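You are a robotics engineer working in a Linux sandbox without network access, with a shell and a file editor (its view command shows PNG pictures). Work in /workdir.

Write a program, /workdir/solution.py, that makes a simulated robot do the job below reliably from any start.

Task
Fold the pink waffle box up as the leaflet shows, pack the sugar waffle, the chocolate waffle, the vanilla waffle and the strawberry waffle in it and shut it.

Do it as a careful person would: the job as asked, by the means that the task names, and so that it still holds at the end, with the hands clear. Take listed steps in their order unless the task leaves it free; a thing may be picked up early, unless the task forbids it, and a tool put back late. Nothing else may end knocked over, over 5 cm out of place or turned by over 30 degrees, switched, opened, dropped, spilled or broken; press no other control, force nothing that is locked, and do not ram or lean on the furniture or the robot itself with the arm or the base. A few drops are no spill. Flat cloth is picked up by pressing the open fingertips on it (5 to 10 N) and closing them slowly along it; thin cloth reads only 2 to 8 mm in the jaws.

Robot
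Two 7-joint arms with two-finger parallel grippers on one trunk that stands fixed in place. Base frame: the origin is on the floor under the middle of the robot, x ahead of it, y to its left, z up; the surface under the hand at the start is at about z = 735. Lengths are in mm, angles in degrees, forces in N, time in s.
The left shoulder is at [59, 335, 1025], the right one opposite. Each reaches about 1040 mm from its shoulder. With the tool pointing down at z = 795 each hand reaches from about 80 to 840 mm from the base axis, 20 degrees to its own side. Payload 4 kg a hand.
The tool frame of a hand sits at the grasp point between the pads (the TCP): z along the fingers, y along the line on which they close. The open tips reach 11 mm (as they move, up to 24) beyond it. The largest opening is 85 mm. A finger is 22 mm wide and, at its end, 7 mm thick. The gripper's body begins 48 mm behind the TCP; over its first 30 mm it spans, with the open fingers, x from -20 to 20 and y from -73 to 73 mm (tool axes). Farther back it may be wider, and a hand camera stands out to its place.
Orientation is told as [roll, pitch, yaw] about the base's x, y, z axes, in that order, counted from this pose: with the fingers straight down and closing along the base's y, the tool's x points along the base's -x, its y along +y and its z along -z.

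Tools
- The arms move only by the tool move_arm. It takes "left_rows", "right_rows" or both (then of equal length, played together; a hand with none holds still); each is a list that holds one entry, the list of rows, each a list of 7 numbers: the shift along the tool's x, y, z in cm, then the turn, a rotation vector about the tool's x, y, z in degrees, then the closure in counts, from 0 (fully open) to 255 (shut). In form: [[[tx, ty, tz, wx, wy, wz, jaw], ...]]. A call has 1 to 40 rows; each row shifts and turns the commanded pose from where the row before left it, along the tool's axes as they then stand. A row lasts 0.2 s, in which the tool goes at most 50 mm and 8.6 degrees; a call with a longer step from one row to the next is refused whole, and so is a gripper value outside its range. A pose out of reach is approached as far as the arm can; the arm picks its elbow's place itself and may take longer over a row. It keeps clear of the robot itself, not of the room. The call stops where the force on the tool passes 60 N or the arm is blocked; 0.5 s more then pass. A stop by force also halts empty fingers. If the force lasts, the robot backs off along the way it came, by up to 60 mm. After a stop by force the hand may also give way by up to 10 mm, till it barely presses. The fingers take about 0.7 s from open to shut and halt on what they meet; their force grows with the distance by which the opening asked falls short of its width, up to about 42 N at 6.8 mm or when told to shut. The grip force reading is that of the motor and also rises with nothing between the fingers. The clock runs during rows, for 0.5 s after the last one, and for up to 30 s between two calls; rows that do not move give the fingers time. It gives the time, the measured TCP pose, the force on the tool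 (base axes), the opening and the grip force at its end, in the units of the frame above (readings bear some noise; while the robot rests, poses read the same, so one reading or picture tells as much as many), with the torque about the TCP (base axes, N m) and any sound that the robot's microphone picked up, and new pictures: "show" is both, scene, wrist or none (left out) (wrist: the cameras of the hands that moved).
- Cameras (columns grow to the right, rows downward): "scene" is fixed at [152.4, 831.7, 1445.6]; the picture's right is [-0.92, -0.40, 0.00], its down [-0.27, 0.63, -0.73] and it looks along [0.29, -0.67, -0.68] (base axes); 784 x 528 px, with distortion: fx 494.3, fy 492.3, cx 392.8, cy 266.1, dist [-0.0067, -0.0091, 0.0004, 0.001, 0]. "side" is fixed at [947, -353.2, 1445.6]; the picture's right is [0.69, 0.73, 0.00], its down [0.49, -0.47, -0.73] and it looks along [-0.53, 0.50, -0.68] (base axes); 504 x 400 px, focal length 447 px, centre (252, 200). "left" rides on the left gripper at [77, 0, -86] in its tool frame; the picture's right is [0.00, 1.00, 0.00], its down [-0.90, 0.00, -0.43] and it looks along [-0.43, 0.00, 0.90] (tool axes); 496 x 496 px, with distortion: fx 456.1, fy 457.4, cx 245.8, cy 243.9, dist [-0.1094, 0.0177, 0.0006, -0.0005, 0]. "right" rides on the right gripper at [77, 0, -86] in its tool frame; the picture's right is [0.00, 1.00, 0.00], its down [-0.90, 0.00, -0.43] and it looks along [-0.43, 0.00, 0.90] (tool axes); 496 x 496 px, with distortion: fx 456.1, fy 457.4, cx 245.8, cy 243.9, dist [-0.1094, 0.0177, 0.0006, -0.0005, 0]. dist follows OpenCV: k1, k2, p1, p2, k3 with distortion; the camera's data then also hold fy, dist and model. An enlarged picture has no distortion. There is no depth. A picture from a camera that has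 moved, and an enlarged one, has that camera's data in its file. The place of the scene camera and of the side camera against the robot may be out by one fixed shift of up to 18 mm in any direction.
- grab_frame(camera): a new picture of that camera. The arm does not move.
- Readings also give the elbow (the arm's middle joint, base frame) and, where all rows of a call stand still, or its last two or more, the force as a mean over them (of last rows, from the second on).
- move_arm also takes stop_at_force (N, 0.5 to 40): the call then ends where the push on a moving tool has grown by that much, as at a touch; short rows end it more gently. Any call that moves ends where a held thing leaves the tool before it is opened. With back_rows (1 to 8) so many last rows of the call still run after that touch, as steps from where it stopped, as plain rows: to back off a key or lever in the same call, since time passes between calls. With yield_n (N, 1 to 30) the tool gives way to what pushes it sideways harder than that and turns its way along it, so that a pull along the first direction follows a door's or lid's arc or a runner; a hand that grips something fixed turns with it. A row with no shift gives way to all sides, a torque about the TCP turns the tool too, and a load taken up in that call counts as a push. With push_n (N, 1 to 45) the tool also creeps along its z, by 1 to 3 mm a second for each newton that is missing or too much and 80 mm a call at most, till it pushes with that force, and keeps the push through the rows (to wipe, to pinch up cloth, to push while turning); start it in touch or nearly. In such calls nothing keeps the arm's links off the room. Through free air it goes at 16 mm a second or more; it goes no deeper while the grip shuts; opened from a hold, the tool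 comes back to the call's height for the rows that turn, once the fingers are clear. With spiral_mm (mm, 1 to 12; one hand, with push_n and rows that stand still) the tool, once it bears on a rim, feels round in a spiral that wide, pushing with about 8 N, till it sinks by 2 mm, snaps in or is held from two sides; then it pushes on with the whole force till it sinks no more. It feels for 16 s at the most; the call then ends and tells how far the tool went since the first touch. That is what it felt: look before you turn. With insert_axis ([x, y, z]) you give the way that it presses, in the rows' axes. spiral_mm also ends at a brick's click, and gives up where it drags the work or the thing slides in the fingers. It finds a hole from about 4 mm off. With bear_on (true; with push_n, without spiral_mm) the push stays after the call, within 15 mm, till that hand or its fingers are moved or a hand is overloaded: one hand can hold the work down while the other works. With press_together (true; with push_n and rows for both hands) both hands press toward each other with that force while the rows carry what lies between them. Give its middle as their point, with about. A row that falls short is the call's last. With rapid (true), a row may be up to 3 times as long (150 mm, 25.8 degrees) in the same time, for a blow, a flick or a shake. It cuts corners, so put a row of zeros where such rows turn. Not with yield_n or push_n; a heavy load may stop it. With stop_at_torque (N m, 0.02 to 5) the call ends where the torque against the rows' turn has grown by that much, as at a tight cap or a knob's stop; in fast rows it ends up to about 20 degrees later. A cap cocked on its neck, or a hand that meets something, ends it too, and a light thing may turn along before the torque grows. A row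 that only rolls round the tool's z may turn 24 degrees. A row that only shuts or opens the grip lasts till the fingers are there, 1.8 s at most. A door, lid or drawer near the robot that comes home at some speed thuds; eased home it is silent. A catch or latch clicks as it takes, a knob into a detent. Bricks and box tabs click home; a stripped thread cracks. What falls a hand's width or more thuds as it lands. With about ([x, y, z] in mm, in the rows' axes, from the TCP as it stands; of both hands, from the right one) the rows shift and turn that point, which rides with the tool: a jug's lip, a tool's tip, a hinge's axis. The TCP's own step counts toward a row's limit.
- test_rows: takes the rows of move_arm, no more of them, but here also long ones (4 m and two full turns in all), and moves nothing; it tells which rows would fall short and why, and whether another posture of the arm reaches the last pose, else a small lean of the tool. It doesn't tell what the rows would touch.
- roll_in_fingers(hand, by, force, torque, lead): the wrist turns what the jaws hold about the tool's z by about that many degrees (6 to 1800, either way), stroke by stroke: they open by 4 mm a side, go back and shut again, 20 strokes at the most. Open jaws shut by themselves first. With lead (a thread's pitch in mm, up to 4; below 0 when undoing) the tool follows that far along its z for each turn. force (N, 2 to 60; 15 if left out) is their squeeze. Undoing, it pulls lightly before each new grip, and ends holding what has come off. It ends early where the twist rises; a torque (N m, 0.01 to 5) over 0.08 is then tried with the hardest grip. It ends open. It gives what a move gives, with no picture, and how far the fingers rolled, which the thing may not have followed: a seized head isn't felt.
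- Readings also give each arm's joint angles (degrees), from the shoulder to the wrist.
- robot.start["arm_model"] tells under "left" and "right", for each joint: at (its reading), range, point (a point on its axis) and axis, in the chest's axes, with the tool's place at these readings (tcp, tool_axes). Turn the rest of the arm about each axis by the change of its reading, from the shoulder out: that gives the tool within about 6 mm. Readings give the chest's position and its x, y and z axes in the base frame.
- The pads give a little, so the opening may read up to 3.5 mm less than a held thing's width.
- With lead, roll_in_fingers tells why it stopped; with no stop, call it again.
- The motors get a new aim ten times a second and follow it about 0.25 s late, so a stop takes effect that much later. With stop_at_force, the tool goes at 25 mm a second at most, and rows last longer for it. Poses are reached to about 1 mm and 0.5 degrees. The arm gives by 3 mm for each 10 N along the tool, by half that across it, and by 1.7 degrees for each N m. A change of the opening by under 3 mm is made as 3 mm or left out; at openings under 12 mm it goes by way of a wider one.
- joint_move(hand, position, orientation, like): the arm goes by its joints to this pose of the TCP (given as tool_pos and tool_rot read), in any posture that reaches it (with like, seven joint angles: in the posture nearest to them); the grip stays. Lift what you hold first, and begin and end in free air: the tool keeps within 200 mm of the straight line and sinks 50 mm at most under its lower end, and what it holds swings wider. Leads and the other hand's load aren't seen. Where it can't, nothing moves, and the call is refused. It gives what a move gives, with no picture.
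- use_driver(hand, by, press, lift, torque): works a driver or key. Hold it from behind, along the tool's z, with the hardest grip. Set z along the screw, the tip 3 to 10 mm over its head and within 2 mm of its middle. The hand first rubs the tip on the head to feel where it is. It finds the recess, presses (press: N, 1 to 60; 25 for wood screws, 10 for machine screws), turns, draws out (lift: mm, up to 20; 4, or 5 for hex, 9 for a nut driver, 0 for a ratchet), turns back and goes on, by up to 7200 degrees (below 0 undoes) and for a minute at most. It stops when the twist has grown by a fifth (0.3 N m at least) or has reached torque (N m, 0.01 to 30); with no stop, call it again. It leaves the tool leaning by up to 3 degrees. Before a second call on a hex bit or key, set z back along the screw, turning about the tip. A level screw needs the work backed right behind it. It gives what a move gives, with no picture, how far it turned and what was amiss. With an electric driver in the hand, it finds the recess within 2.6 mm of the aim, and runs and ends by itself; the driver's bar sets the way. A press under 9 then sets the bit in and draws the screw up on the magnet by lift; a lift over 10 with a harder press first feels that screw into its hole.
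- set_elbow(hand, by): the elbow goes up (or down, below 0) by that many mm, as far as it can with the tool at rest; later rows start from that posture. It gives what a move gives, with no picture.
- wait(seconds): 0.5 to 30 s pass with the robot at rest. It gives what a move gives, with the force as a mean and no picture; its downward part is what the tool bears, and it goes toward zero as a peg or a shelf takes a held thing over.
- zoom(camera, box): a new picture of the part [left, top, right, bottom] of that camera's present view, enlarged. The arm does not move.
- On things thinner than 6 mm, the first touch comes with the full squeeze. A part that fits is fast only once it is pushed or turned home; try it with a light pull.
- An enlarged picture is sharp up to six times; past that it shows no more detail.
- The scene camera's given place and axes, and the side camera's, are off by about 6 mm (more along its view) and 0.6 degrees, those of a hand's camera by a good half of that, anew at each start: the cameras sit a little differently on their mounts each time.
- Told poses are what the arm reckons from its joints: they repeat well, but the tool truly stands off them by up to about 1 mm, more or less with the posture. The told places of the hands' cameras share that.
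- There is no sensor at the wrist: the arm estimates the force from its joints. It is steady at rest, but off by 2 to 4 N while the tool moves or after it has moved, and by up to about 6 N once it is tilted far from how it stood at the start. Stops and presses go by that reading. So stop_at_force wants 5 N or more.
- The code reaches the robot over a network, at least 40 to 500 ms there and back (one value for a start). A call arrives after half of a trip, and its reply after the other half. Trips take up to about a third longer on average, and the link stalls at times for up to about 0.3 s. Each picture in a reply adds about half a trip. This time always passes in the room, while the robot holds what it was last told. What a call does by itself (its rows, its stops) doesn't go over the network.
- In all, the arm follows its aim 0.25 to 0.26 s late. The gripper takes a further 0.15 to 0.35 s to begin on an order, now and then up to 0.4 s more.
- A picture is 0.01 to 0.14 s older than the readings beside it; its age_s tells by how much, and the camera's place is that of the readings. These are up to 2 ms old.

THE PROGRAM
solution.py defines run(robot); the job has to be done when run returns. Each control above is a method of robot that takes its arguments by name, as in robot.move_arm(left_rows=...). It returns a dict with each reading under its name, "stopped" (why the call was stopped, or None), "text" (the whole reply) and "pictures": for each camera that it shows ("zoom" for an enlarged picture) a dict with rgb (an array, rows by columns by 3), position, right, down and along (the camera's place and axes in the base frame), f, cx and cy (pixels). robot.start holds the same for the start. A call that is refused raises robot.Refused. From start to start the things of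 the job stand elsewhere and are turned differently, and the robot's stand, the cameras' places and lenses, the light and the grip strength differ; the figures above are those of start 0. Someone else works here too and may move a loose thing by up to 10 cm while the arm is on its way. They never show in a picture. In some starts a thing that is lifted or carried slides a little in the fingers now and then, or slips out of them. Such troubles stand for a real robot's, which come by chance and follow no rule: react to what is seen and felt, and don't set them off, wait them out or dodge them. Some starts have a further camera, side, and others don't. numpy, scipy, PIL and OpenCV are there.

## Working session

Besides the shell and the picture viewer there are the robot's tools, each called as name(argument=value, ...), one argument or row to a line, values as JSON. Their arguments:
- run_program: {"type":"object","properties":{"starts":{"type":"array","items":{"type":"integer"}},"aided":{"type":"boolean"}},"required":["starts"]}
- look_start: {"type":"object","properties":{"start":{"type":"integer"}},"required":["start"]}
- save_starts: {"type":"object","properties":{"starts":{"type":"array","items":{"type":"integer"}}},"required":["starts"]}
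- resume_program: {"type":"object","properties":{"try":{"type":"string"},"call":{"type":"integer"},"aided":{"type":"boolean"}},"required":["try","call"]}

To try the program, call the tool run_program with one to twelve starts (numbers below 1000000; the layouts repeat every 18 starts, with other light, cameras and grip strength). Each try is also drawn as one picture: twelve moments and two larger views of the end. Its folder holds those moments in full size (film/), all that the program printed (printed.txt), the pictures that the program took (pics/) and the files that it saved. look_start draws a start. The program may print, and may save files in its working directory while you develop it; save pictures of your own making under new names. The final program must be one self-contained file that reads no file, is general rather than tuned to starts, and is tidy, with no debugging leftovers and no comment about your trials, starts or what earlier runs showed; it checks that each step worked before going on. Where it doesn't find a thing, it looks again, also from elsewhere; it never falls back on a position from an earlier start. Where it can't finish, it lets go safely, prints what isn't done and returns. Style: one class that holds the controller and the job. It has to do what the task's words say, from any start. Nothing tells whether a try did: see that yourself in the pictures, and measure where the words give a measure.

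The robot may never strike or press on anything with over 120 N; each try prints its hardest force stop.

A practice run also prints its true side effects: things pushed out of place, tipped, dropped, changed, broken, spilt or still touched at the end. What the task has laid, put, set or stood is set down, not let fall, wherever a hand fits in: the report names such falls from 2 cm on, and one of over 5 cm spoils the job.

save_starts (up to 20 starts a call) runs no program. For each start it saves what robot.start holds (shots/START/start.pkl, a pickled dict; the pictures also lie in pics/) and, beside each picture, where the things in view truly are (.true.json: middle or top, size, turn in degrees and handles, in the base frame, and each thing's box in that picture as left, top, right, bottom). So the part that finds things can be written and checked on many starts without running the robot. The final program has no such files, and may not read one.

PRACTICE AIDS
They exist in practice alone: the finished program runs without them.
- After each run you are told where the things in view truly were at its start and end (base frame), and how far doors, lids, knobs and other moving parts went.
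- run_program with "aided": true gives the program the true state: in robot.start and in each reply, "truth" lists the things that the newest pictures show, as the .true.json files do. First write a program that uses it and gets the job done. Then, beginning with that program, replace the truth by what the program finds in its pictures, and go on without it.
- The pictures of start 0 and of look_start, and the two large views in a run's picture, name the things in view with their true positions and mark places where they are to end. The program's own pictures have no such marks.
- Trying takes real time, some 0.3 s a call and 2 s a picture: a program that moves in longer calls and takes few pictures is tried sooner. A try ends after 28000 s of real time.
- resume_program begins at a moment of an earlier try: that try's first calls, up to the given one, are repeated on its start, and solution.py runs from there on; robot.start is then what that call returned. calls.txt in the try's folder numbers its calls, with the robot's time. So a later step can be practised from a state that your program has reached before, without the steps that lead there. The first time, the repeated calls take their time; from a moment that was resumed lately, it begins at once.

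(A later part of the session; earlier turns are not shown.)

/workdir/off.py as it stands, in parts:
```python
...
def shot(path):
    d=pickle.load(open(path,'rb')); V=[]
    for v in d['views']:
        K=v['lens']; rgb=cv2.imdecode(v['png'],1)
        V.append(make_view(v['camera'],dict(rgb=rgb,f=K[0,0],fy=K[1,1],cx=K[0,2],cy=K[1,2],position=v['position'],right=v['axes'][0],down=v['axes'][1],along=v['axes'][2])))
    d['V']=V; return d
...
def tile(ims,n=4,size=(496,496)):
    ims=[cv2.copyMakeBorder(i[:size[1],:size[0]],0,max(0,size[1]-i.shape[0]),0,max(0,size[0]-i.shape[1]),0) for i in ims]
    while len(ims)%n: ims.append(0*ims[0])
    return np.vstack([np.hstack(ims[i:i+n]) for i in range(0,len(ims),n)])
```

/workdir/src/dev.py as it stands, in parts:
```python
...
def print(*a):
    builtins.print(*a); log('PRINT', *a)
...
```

View /workdir/view/a.png

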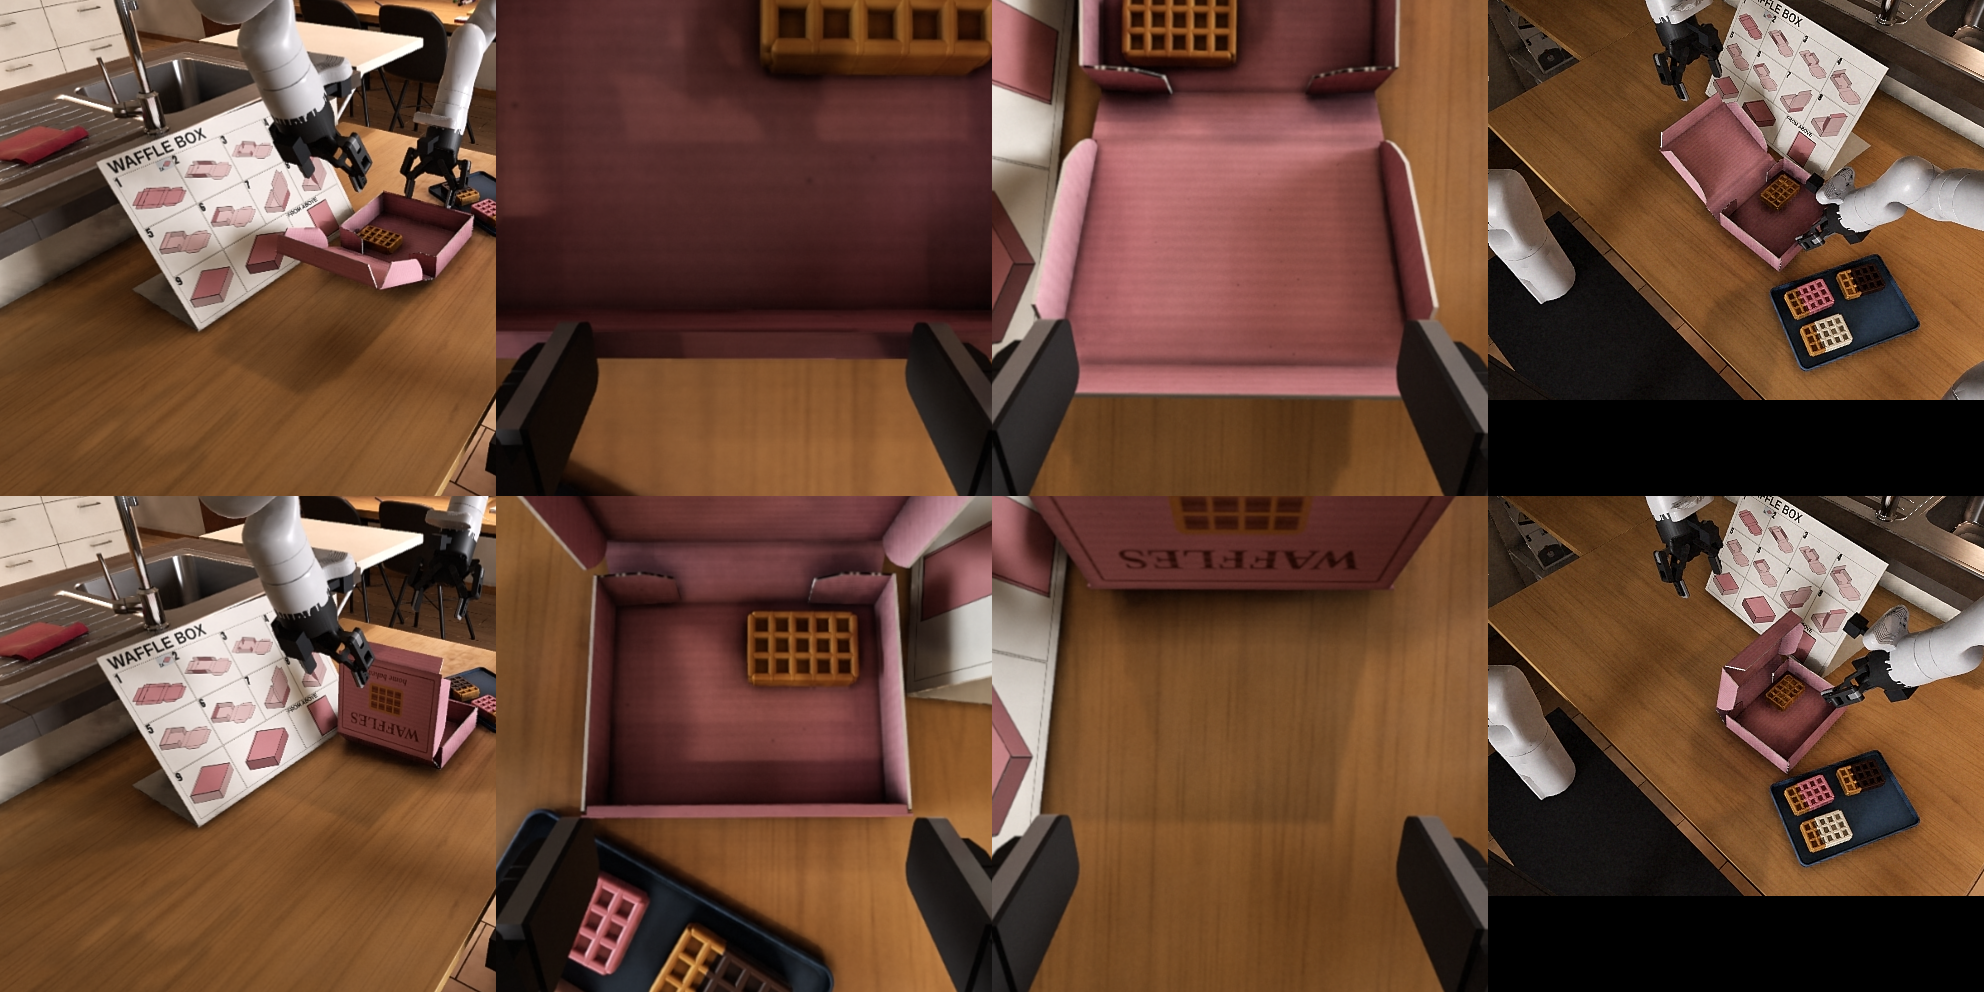

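```bash
cd /workdir; sed -n '/^== #152/,/^== #207/p' runs/031_start6/log.txt | cut -c1-140 | grep -v " l tip"; for k in 14 17 9; do echo; awk '/STEP front wall/{f=1} f' runs/031_start$k/log.txt | cut -c1-140 | grep -v " l tip" | sed -n '8,17p'; done; grep -n -B1 -A22 "^### 132 " runs/031_start6/texts.txt | cut -c1-250; python3 - <<'E'
from off import *
ims=[]
for n in (115,145):
    d=shot(f'runs/031_start6/shot_{n:04d}.pkl'); print(d['true_angles']); ims+=[v['rgb'][...,::-1] if v['camera']!='scene' else v['rgb'][:,150:,::-1] for v in d['V']]
cv2.imwrite('view/a.png',tile(ims,4))
E
```

```text
== #152 front wall ok=True box [489.5 253.8  -0.2] err [-0.3 -0.4  0.1] len 3790 wood [0 0 0 0] iwa=57/49.5 cpu0.5
#153 331s r tip [  -0.  -205.8    4.8] lag [ 0.1 -0.3  0.3] att [-86   1   0] F [-0.8 -1.2  0.9] w60.5 g0.1 q [ 31  55 -18  77  19  51  40] 
#154 333s r tip [   0.3 -206.     0.9] lag [-0.1 -0.1 -5.8] att [-86   0   0] F [-0.4 -0.   0.8] w60.5 g0.1 q [ 32  56 -18  78  19  50  39] 
#155 335s r tip [  -0.2 -193.5    1.3] lag [ 0.1 -0.2 -0.8] att [-86   1   0] F [-0.4 -0.9  2.4] w60.5 g0.3 q [ 32  57 -18  75  18  52  40] 
#156 336s r tip [  -0.1 -189.6    1.4] lag [-0.  -0.1 -0.9] att [-86   1   0] F [-0.8 -0.8  2.2] w60.5 g0.5 q [ 33  57 -18  74  18  53  40] 
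#157 337s r tip [  -0.  -185.8    1.2] lag [-0.1  0.1 -0.7] att [-86   1   0] F [-0.9 -1.2  3. ] w60.5 g0.2 q [ 33  57 -18  73  18  53  39] 
#158 345s r tip [  0.3 -92.7  79.2] lag [-0.3  0.1 -0.1] att [-90   0   0] F [-0.2 -0.8 -0.4] w60.5 g0.1 q [ 42  60 -18  51  16  72  34] gap
#160 350s r tip [   0.4 -211.2   54.6] lag [-0.5 -0.3  0.5] att [-90   0   0] F [-1.6 -0.3 -0.5] w60.5 g0.1 q [ 31  50 -18  77  17  55  37] 
#161 353s r tip [   1.2 -209.7   56.2] lag [-1.3 -0.2  0.3] att [ 0 -8  0] F [-0.2 -0.2  0.3] w40.3 g0.1 q [ 24  51 -36  84  42  53 106] gap
#162 358s r tip [  0.3 -71.1  54.4] lag [-0.4 -0.4 -1.8] att [ 0 -8  0] F [-1.  -1.   2.5] w40.7 g0.3 q [ 40  62 -34  56  40  67 107] gap165
#163 361s r tip [  1.6 -69.   15.2] lag [-2.   1.  -2.7] att [ 0 -8  0] F [-0.4 -2.7  5.6] w51.1 g1.6 q [ 40  66 -33  56  41  64 106] gap161
#164 364s r tip [  0.7 -82.6  16.9] lag [-1.2  0.1 -3.3] att [ 0 -8  0] F [ 0.8 -0.6  5.7] w47.9 g2.6 q [ 39  64 -33  60  41  62 106] gap174
#165 371s r tip [  0.6 -82.7  80.9] lag [-0.7 -0.3  0.8] att [ 0 -8  0] F [-1.3 -0.5  0.2] w32.0 g0.3 q [ 39  59 -35  57  39  69 108] gap177
#166 373s r tip [ -0.9 -83.4  62.7] lag [ 0.8  0.6 -1.4] att [0 0 0] F [-2.5 -1.2  3.2] w6.8 g23.9 q [ 37  65 -37  48  34  76 115] gap175 
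#167 375s r tip [ -0.9 -83.4  62.7] lag [ 0.8  0.6 -1.4] att [0 0 0] F [-2.4 -1.2  3.3] w6.8 g24.0 q [ 37  65 -37  48  34  76 115] gap174 
#168 377s r tip [ -0.2 -80.4  52.4] lag [ 0.2 -2.1 -6.9] att [0 0 0] F [-1.3 -0.3  0.5] w0.0 g17.4 q [ 37  65 -37  49  35  74 115] gap173 ST
#169 378s r tip [ -0.1 -81.3  76.6] lag [-0.1  0.9  0.8] att [0 0 0] F [-0.5  0.1  0.2] w0.0 g17.9 q [ 37  64 -37  48  34  76 115] gap174 
#172 389s r tip [   0.  -114.3  225.7] lag [-0.   0.3  0.7] att [-90   0 -35] F [-0.3  0.7 -1.4] w85.0 g0.1 q [ 11  41 -40  83  -3  41  53] 
== #176 front wall ok=True box [488.8 253.5  -0.2] err [-0.2 -0.1 -0. ] len 4330 wood [0 0 0 0] fwa=41/39.4 rim=51/52.8 iwa=52/49.5 cpu1.2
STEP front wall box [488.8 253.5  -0.2] margin [19.9]
== #183 front wall ok=True box [488.9 253.7  -0.1] err [-0.1  0.1  0. ] len 3440 wood [0 0 0 0]  cpu0.6
#184 405s r tip [  -0.5 -206.3    4.5] lag [0.5 0.1 0.5] att [-86   1   0] F [-0.9 -0.  -0.2] w60.1 g0.0 q [ 32  55 -18  77  18  51  40] gap
#185 407s r tip [  -0.  -206.7    1. ] lag [ 0.   0.5 -6. ] att [-86   1   0] F [-0.5 -0.2  1.3] w60.1 g0.0 q [ 32  56 -18  78  18  50  40] 
#186 409s r tip [  -0.2 -194.     0.9] lag [ 0.3  0.2 -0.3] att [-86   1   0] F [-0.1 -1.   2.6] w60.1 g0.9 q [ 33  56 -17  75  18  51  40] 
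#187 410s r tip [  -0.2 -190.2    1. ] lag [ 0.2  0.4 -0.4] att [-86   1   0] F [-0.7  0.1  1.7] w60.1 g0.2 q [ 33  57 -17  75  18  52  40] 
#188 412s r tip [   0.2 -185.7    0.8] lag [-0.2 -0.1 -0.2] att [-86   1   0] F [-0.8 -1.3  2. ] w60.1 g0.6 q [ 34  57 -17  74  18  52  39] 
#189 419s r tip [ -0.4 -92.8  78.8] lag [0.4 0.2 0.4] att [-90   0   0] F [-0.3 -0.   0.9] w60.1 g0.0 q [ 43  59 -17  52  15  71  33] gap183
#191 424s r tip [  -0.7 -211.3   54.9] lag [ 0.6 -0.2  0.1] att [-90   0   0] F [-0.6 -0.4  0.7] w60.1 g0.1 q [ 32  50 -17  77  16  55  38] 
#192 427s r tip [   0.8 -210.    56.1] lag [-0.8 -0.   0.4] att [ 0 -8  0] F [-0.1  0.2  0. ] w40.0 g0.1 q [ 25  50 -35  84  42  53 106] gap
#193 432s r tip [  0.1 -71.   54. ] lag [-0.2 -0.6 -1.5] att [ 0 -8  0] F [-0.5 -0.1  3.2] w40.0 g0.1 q [ 40  62 -34  56  40  67 107] gap164
#194 435s r tip [  2.2 -69.3  14.5] lag [-2.4  1.3 -2. ] att [ 0 -8  0] F [ 1.2 -2.5  4.6] w51.1 g2.5 q [ 41  65 -32  57  41  63 106] gap160
#195 438s r tip [  1.4 -82.8  16.1] lag [-1.8  0.3 -2.6] att [ 0 -8  0] F [ 2.2 -0.7  4.2] w47.5 g1.7 q [ 39  64 -32  61  41  61 105] gap174
#196 446s r tip [ -0.1 -82.6  80.7] lag [ 0.  -0.5  0.8] att [ 0 -8  0] F [0.9 0.1 0.6] w29.9 g0.1 q [ 39  59 -34  58  38  69 108] gap176 
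#197 447s r tip [ -0.1 -82.3  60.6] lag [ 0.  -0.3  0.9] att [0 0 0] F [-1.2 -0.5 -0.1] w0.0 g19.1 q [ 37  65 -37  49  34  75 115] gap172 
#198 449s r tip [ -0.3 -82.3  60.7] lag [ 0.2 -0.3  0.8] att [0 0 0] F [-1.  -0.5 -0.6] w0.0 g19.2 q [ 37  65 -37  49  34  75 115] gap172 
#199 451s r tip [  0.1 -80.3  51.6] lag [-0.1 -2.2 -6.1] att [ 0  0 -1] F [-0.9  0.2  8.9] w0.0 g19.7 q [ 37  65 -37  50  34  73 115] gap171
#200 452s r tip [ -0.6 -81.8  69.5] lag [ 0.4 -0.9  1. ] att [0 0 0] F [-0.8 -0.4 -1.1] w0.0 g19.5 q [ 37  64 -37  48  34  76 116] gap171 
#203 463s r tip [   1.2 -113.4  226.2] lag [-1.3 -0.6  0.2] att [-90   0 -35] F [-0.9  0.7 -1.6] w85.0 g0.0 q [ 12  41 -39  82  -3  41  54] 
== #207 front wall ok=True box [488.6 253.6  -0.2] err [-0.2 -0.   0.1] len 4680 wood [0 0 0 0] fwa=48/46.4 rim=43/52.9 iwa=60/49.5 cpu1.2

#128 259s r tip [  -0.3 -210.2   55.9] lag [0.2 0.2 0.6] att [ 0 -8  0] F [2.3 1.4 0.1] w39.9 g0.0 q [ 18  50 -41  90  47  52 106] gap301 
#129 263s r tip [  0.  -69.8  54.4] lag [-0.1 -1.6 -1.9] att [ 0 -8  0] F [-0.9  1.8  4.9] w40.3 g0.7 q [ 35  59 -39  67  45  63 105] gap164
#130 266s r tip [ -0.5 -67.1  11. ] lag [ 0.3 -0.8 -0.5] att [ 0 -8  0] F [-0.3  0.   5.6] w38.0 g0.9 q [ 35  63 -38  67  46  60 104] gap160
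#131 269s r tip [ -1.1 -82.3   9.8] lag [ 1.  -0.1  0.6] att [ 0 -8  0] F [-1.3  3.4  1.5] w8.0 g13.7 q [ 33  62 -39  71  48  58 102] gap174
#132 271s r tip [ -0.1 -84.2  81. ] lag [-0.1  1.1  0.5] att [ 0 -7  0] F [-2.1  1.6  1.6] w30.0 g0.0 q [ 33  57 -42  68  44  66 106] gap177
#133 273s r tip [ -0.3 -83.1  60.5] lag [0.1 0.5 1. ] att [0 0 0] F [ 1.7  0.4 -0.3] w0.0 g17.9 q [ 31  62 -44  59  40  72 113] gap173 
#134 274s r tip [ -0.2 -83.1  60.9] lag [0.1 0.5 0.6] att [0 0 0] F [ 1.8  0.4 -0.2] w0.0 g17.9 q [ 31  62 -44  59  40  72 113] gap173 
#135 276s r tip [  0.5 -82.1  51.1] lag [-0.5 -0.5 -5.6] att [0 0 0] F [-1.  -0.  10.7] w0.0 g13.5 q [ 31  63 -44  60  40  70 113] gap172 
     HEARD click, click
#136 277s r tip [  0.1 -83.3  69.4] lag [-0.2  0.6  1.1] att [0 0 0] F [1.  0.3 1.8] w0.0 g17.6 q [ 31  62 -44  59  40  73 114] gap174 

#129 252s r tip [  -0.5 -211.3   54.6] lag [ 0.5 -0.1  0.5] att [-90   0   0] F [0.3 1.  0.8] w60.5 g0.0 q [ 20  43 -16  93  15  46  57] gap
#130 256s r tip [  -0.3 -209.6   55.3] lag [ 0.3 -0.3  1.2] att [ 0 -8  0] F [ 0.5 -1.1  0.2] w40.2 g0.1 q [ 11  43 -34 101  42  41 122] gap
#131 260s r tip [  0.  -69.5  54.8] lag [ 0.1 -1.9 -2.3] att [ 0 -8  0] F [ 1.5 -1.4  6.5] w40.2 g0.7 q [ 28  50 -33  86  40  50 113] gap163
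#132 262s r tip [ -0.4 -67.7  12. ] lag [ 0.3 -0.2 -1.4] att [ 0 -8  0] F [ 1.6 -1.4  5.9] w38.5 g3.5 q [ 29  54 -31  87  43  46 111] gap160
#133 266s r tip [ -0.2 -83.4  10.4] lag [0.2 1.  0.1] att [ 0 -8  0] F [ 0.9 -0.   3.9] w8.0 g29.2 q [ 28  52 -31  89  43  45 111] gap175 
#134 268s r tip [  0.  -82.3  80.9] lag [ 0.  -0.7  0.6] att [ 0 -8  0] F [ 0.4 -0.1  0.6] w29.7 g0.1 q [ 25  47 -35  86  39  53 115] gap177
#135 269s r tip [ -0.5 -81.9  60.3] lag [ 0.4 -0.7  1.2] att [0 0 0] F [-0.1  0.4  1.7] w0.0 g28.2 q [ 23  53 -38  78  34  61 123] gap172 
#136 271s r tip [ -0.6 -81.7  60.8] lag [ 0.6 -1.   0.7] att [0 0 0] F [-0.   0.4  1.9] w0.0 g28.2 q [ 23  53 -38  78  34  61 122] gap171 
#137 273s r tip [  0.2 -82.   51.5] lag [-0.1 -0.6 -6. ] att [0 0 0] F [-0.3  0.9  3.5] w0.0 g28.0 q [ 23  54 -37  78  35  59 122] gap172 to
     HEARD click, click

#129 291s r tip [   0.5 -209.7   56.5] lag [-0.8 -0.2  0. ] att [ 0 -7  0] F [ 0.4 -0.1  0.8] w40.0 g0.0 q [ 20  45 -36  97  43  47 103] gap
#130 296s r tip [  0.1 -69.2  54.7] lag [-0.4 -2.  -2.2] att [ 0 -7 -1] F [1.4 0.7 4.5] w40.3 g0.8 q [ 35  56 -35  73  41  59 102] gap164 
#131 299s r tip [ -0.6 -66.7  11. ] lag [ 0.3 -1.3 -0.5] att [ 0 -7  0] F [0.1 0.8 1.6] w38.0 g1.1 q [ 37  59 -33  73  43  56 100] gap159 ST
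#132 303s r tip [ -0.4 -81.9  11.1] lag [ 0.4 -0.5 -0.6] att [ 0 -8  0] F [-0.6  3.2  0.4] w8.1 g19.4 q [ 36  58 -33  77  43  53  98] gap174
#133 306s r tip [ -0.1 -83.2  80.6] lag [0.1 0.3 0.9] att [ 0 -8  0] F [-1.   0.8 -0.3] w29.9 g0.0 q [ 34  52 -36  75  40  61 102] gap178 
#134 308s r tip [  0.6 -82.5  60.9] lag [-0.5 -0.1  0.6] att [0 0 0] F [-0.3  0.6 -0.1] w0.0 g18.6 q [ 32  58 -38  67  35  66 109] gap172 
#135 309s r tip [  0.4 -82.5  60.7] lag [-0.3 -0.1  0.8] att [0 0 0] F [-0.1  0.8 -0.1] w0.0 g18.4 q [ 32  58 -38  67  35  66 109] gap172 
#136 311s r tip [  0.6 -81.4  52.7] lag [-0.5 -1.1 -7.2] att [0 0 0] F [-1.8 -2.6 11. ] w0.0 g13.3 q [ 32  58 -38  68  36  65 109] gap171 
     HEARD click, click
#137 312s r tip [  0.4 -82.4  69.6] lag [-0.3 -0.2  0.9] att [0 0 0] F [ 0.5  0.5 -1.1] w0.0 g18.0 q [ 31  57 -39  67  35  67 110] gap172 
1824-chest axes: [[1.0, 0.0, 0.0007], [0.0, 1.0, 0.0004], [-0.0007, -0.0004, 1.0]]
1825:### 132 move_arm
1826-clock: 292.8
1827-left_tool_pos: [491.4, 341.9, 749.1]
1828-left_tool_rot: [0.2, 8.6, -0.3]
1829-left_wrist_force: [-3.0, 0.2, 33.8]
1830-left_still pressing with: 34
1831-left_torque: [-0.26, -0.77, 0.1]
1832-left_width: 85.7
1833-left_gripper_force: 1.2
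1834-left_joint angles: [-18.8, 50.3, -27.7, 99.3, 29.2, 47.0, 156.5]
1835-left_elbow: [363.0, 439.0, 1296.1]
1836-right_tool_pos: [487.9, 186.9, 787.8]
1837-right_tool_rot: [-0.5, -7.9, -0.3]
1838-right_wrist_force: [-1.1, -3.1, 2.1]
1839-right_torque: [0.04, -0.2, 0.04]
1840-right_width: 40.3
1841-right_gripper_force: 2.3
1842-right_joint angles: [40.6, 64.9, -34.3, 54.9, 41.5, 66.5, 106.3]
1843-right_elbow: [353.0, -88.1, 1207.0]
1844-right joints allow a turn about the tool's z of: [320.0, -70.0]
1845-chest position: [-0.7, -0.5, 1024.9]
1846-chest axes: [[1.0, 0.0, 0.0006], [0.0, 1.0, 0.0005], [-0.0006, -0.0005, 1.0]]
1847-stopped in row 6 (right hand): the held thing left the tool; the commanded pose is now the measured one
{'far wall': 81.9, 'near wall': 82.2, 'far front ear': 85.1, 'near front ear': 85.3, 'front wall': 0.0, 'rim': 0.0, 'inner wall': -0.0, 'back wall': -0.0, 'lid': 0.0, 'flap': 0.0}
{'far wall': 82.1, 'near wall': 82.2, 'far front ear': 85.1, 'near front ear': 85.3, 'front wall': 46.9, 'rim': 52.9, 'inner wall': 49.5, 'back wall': -0.0, 'lid': 0.0, 'flap': -0.0}
```

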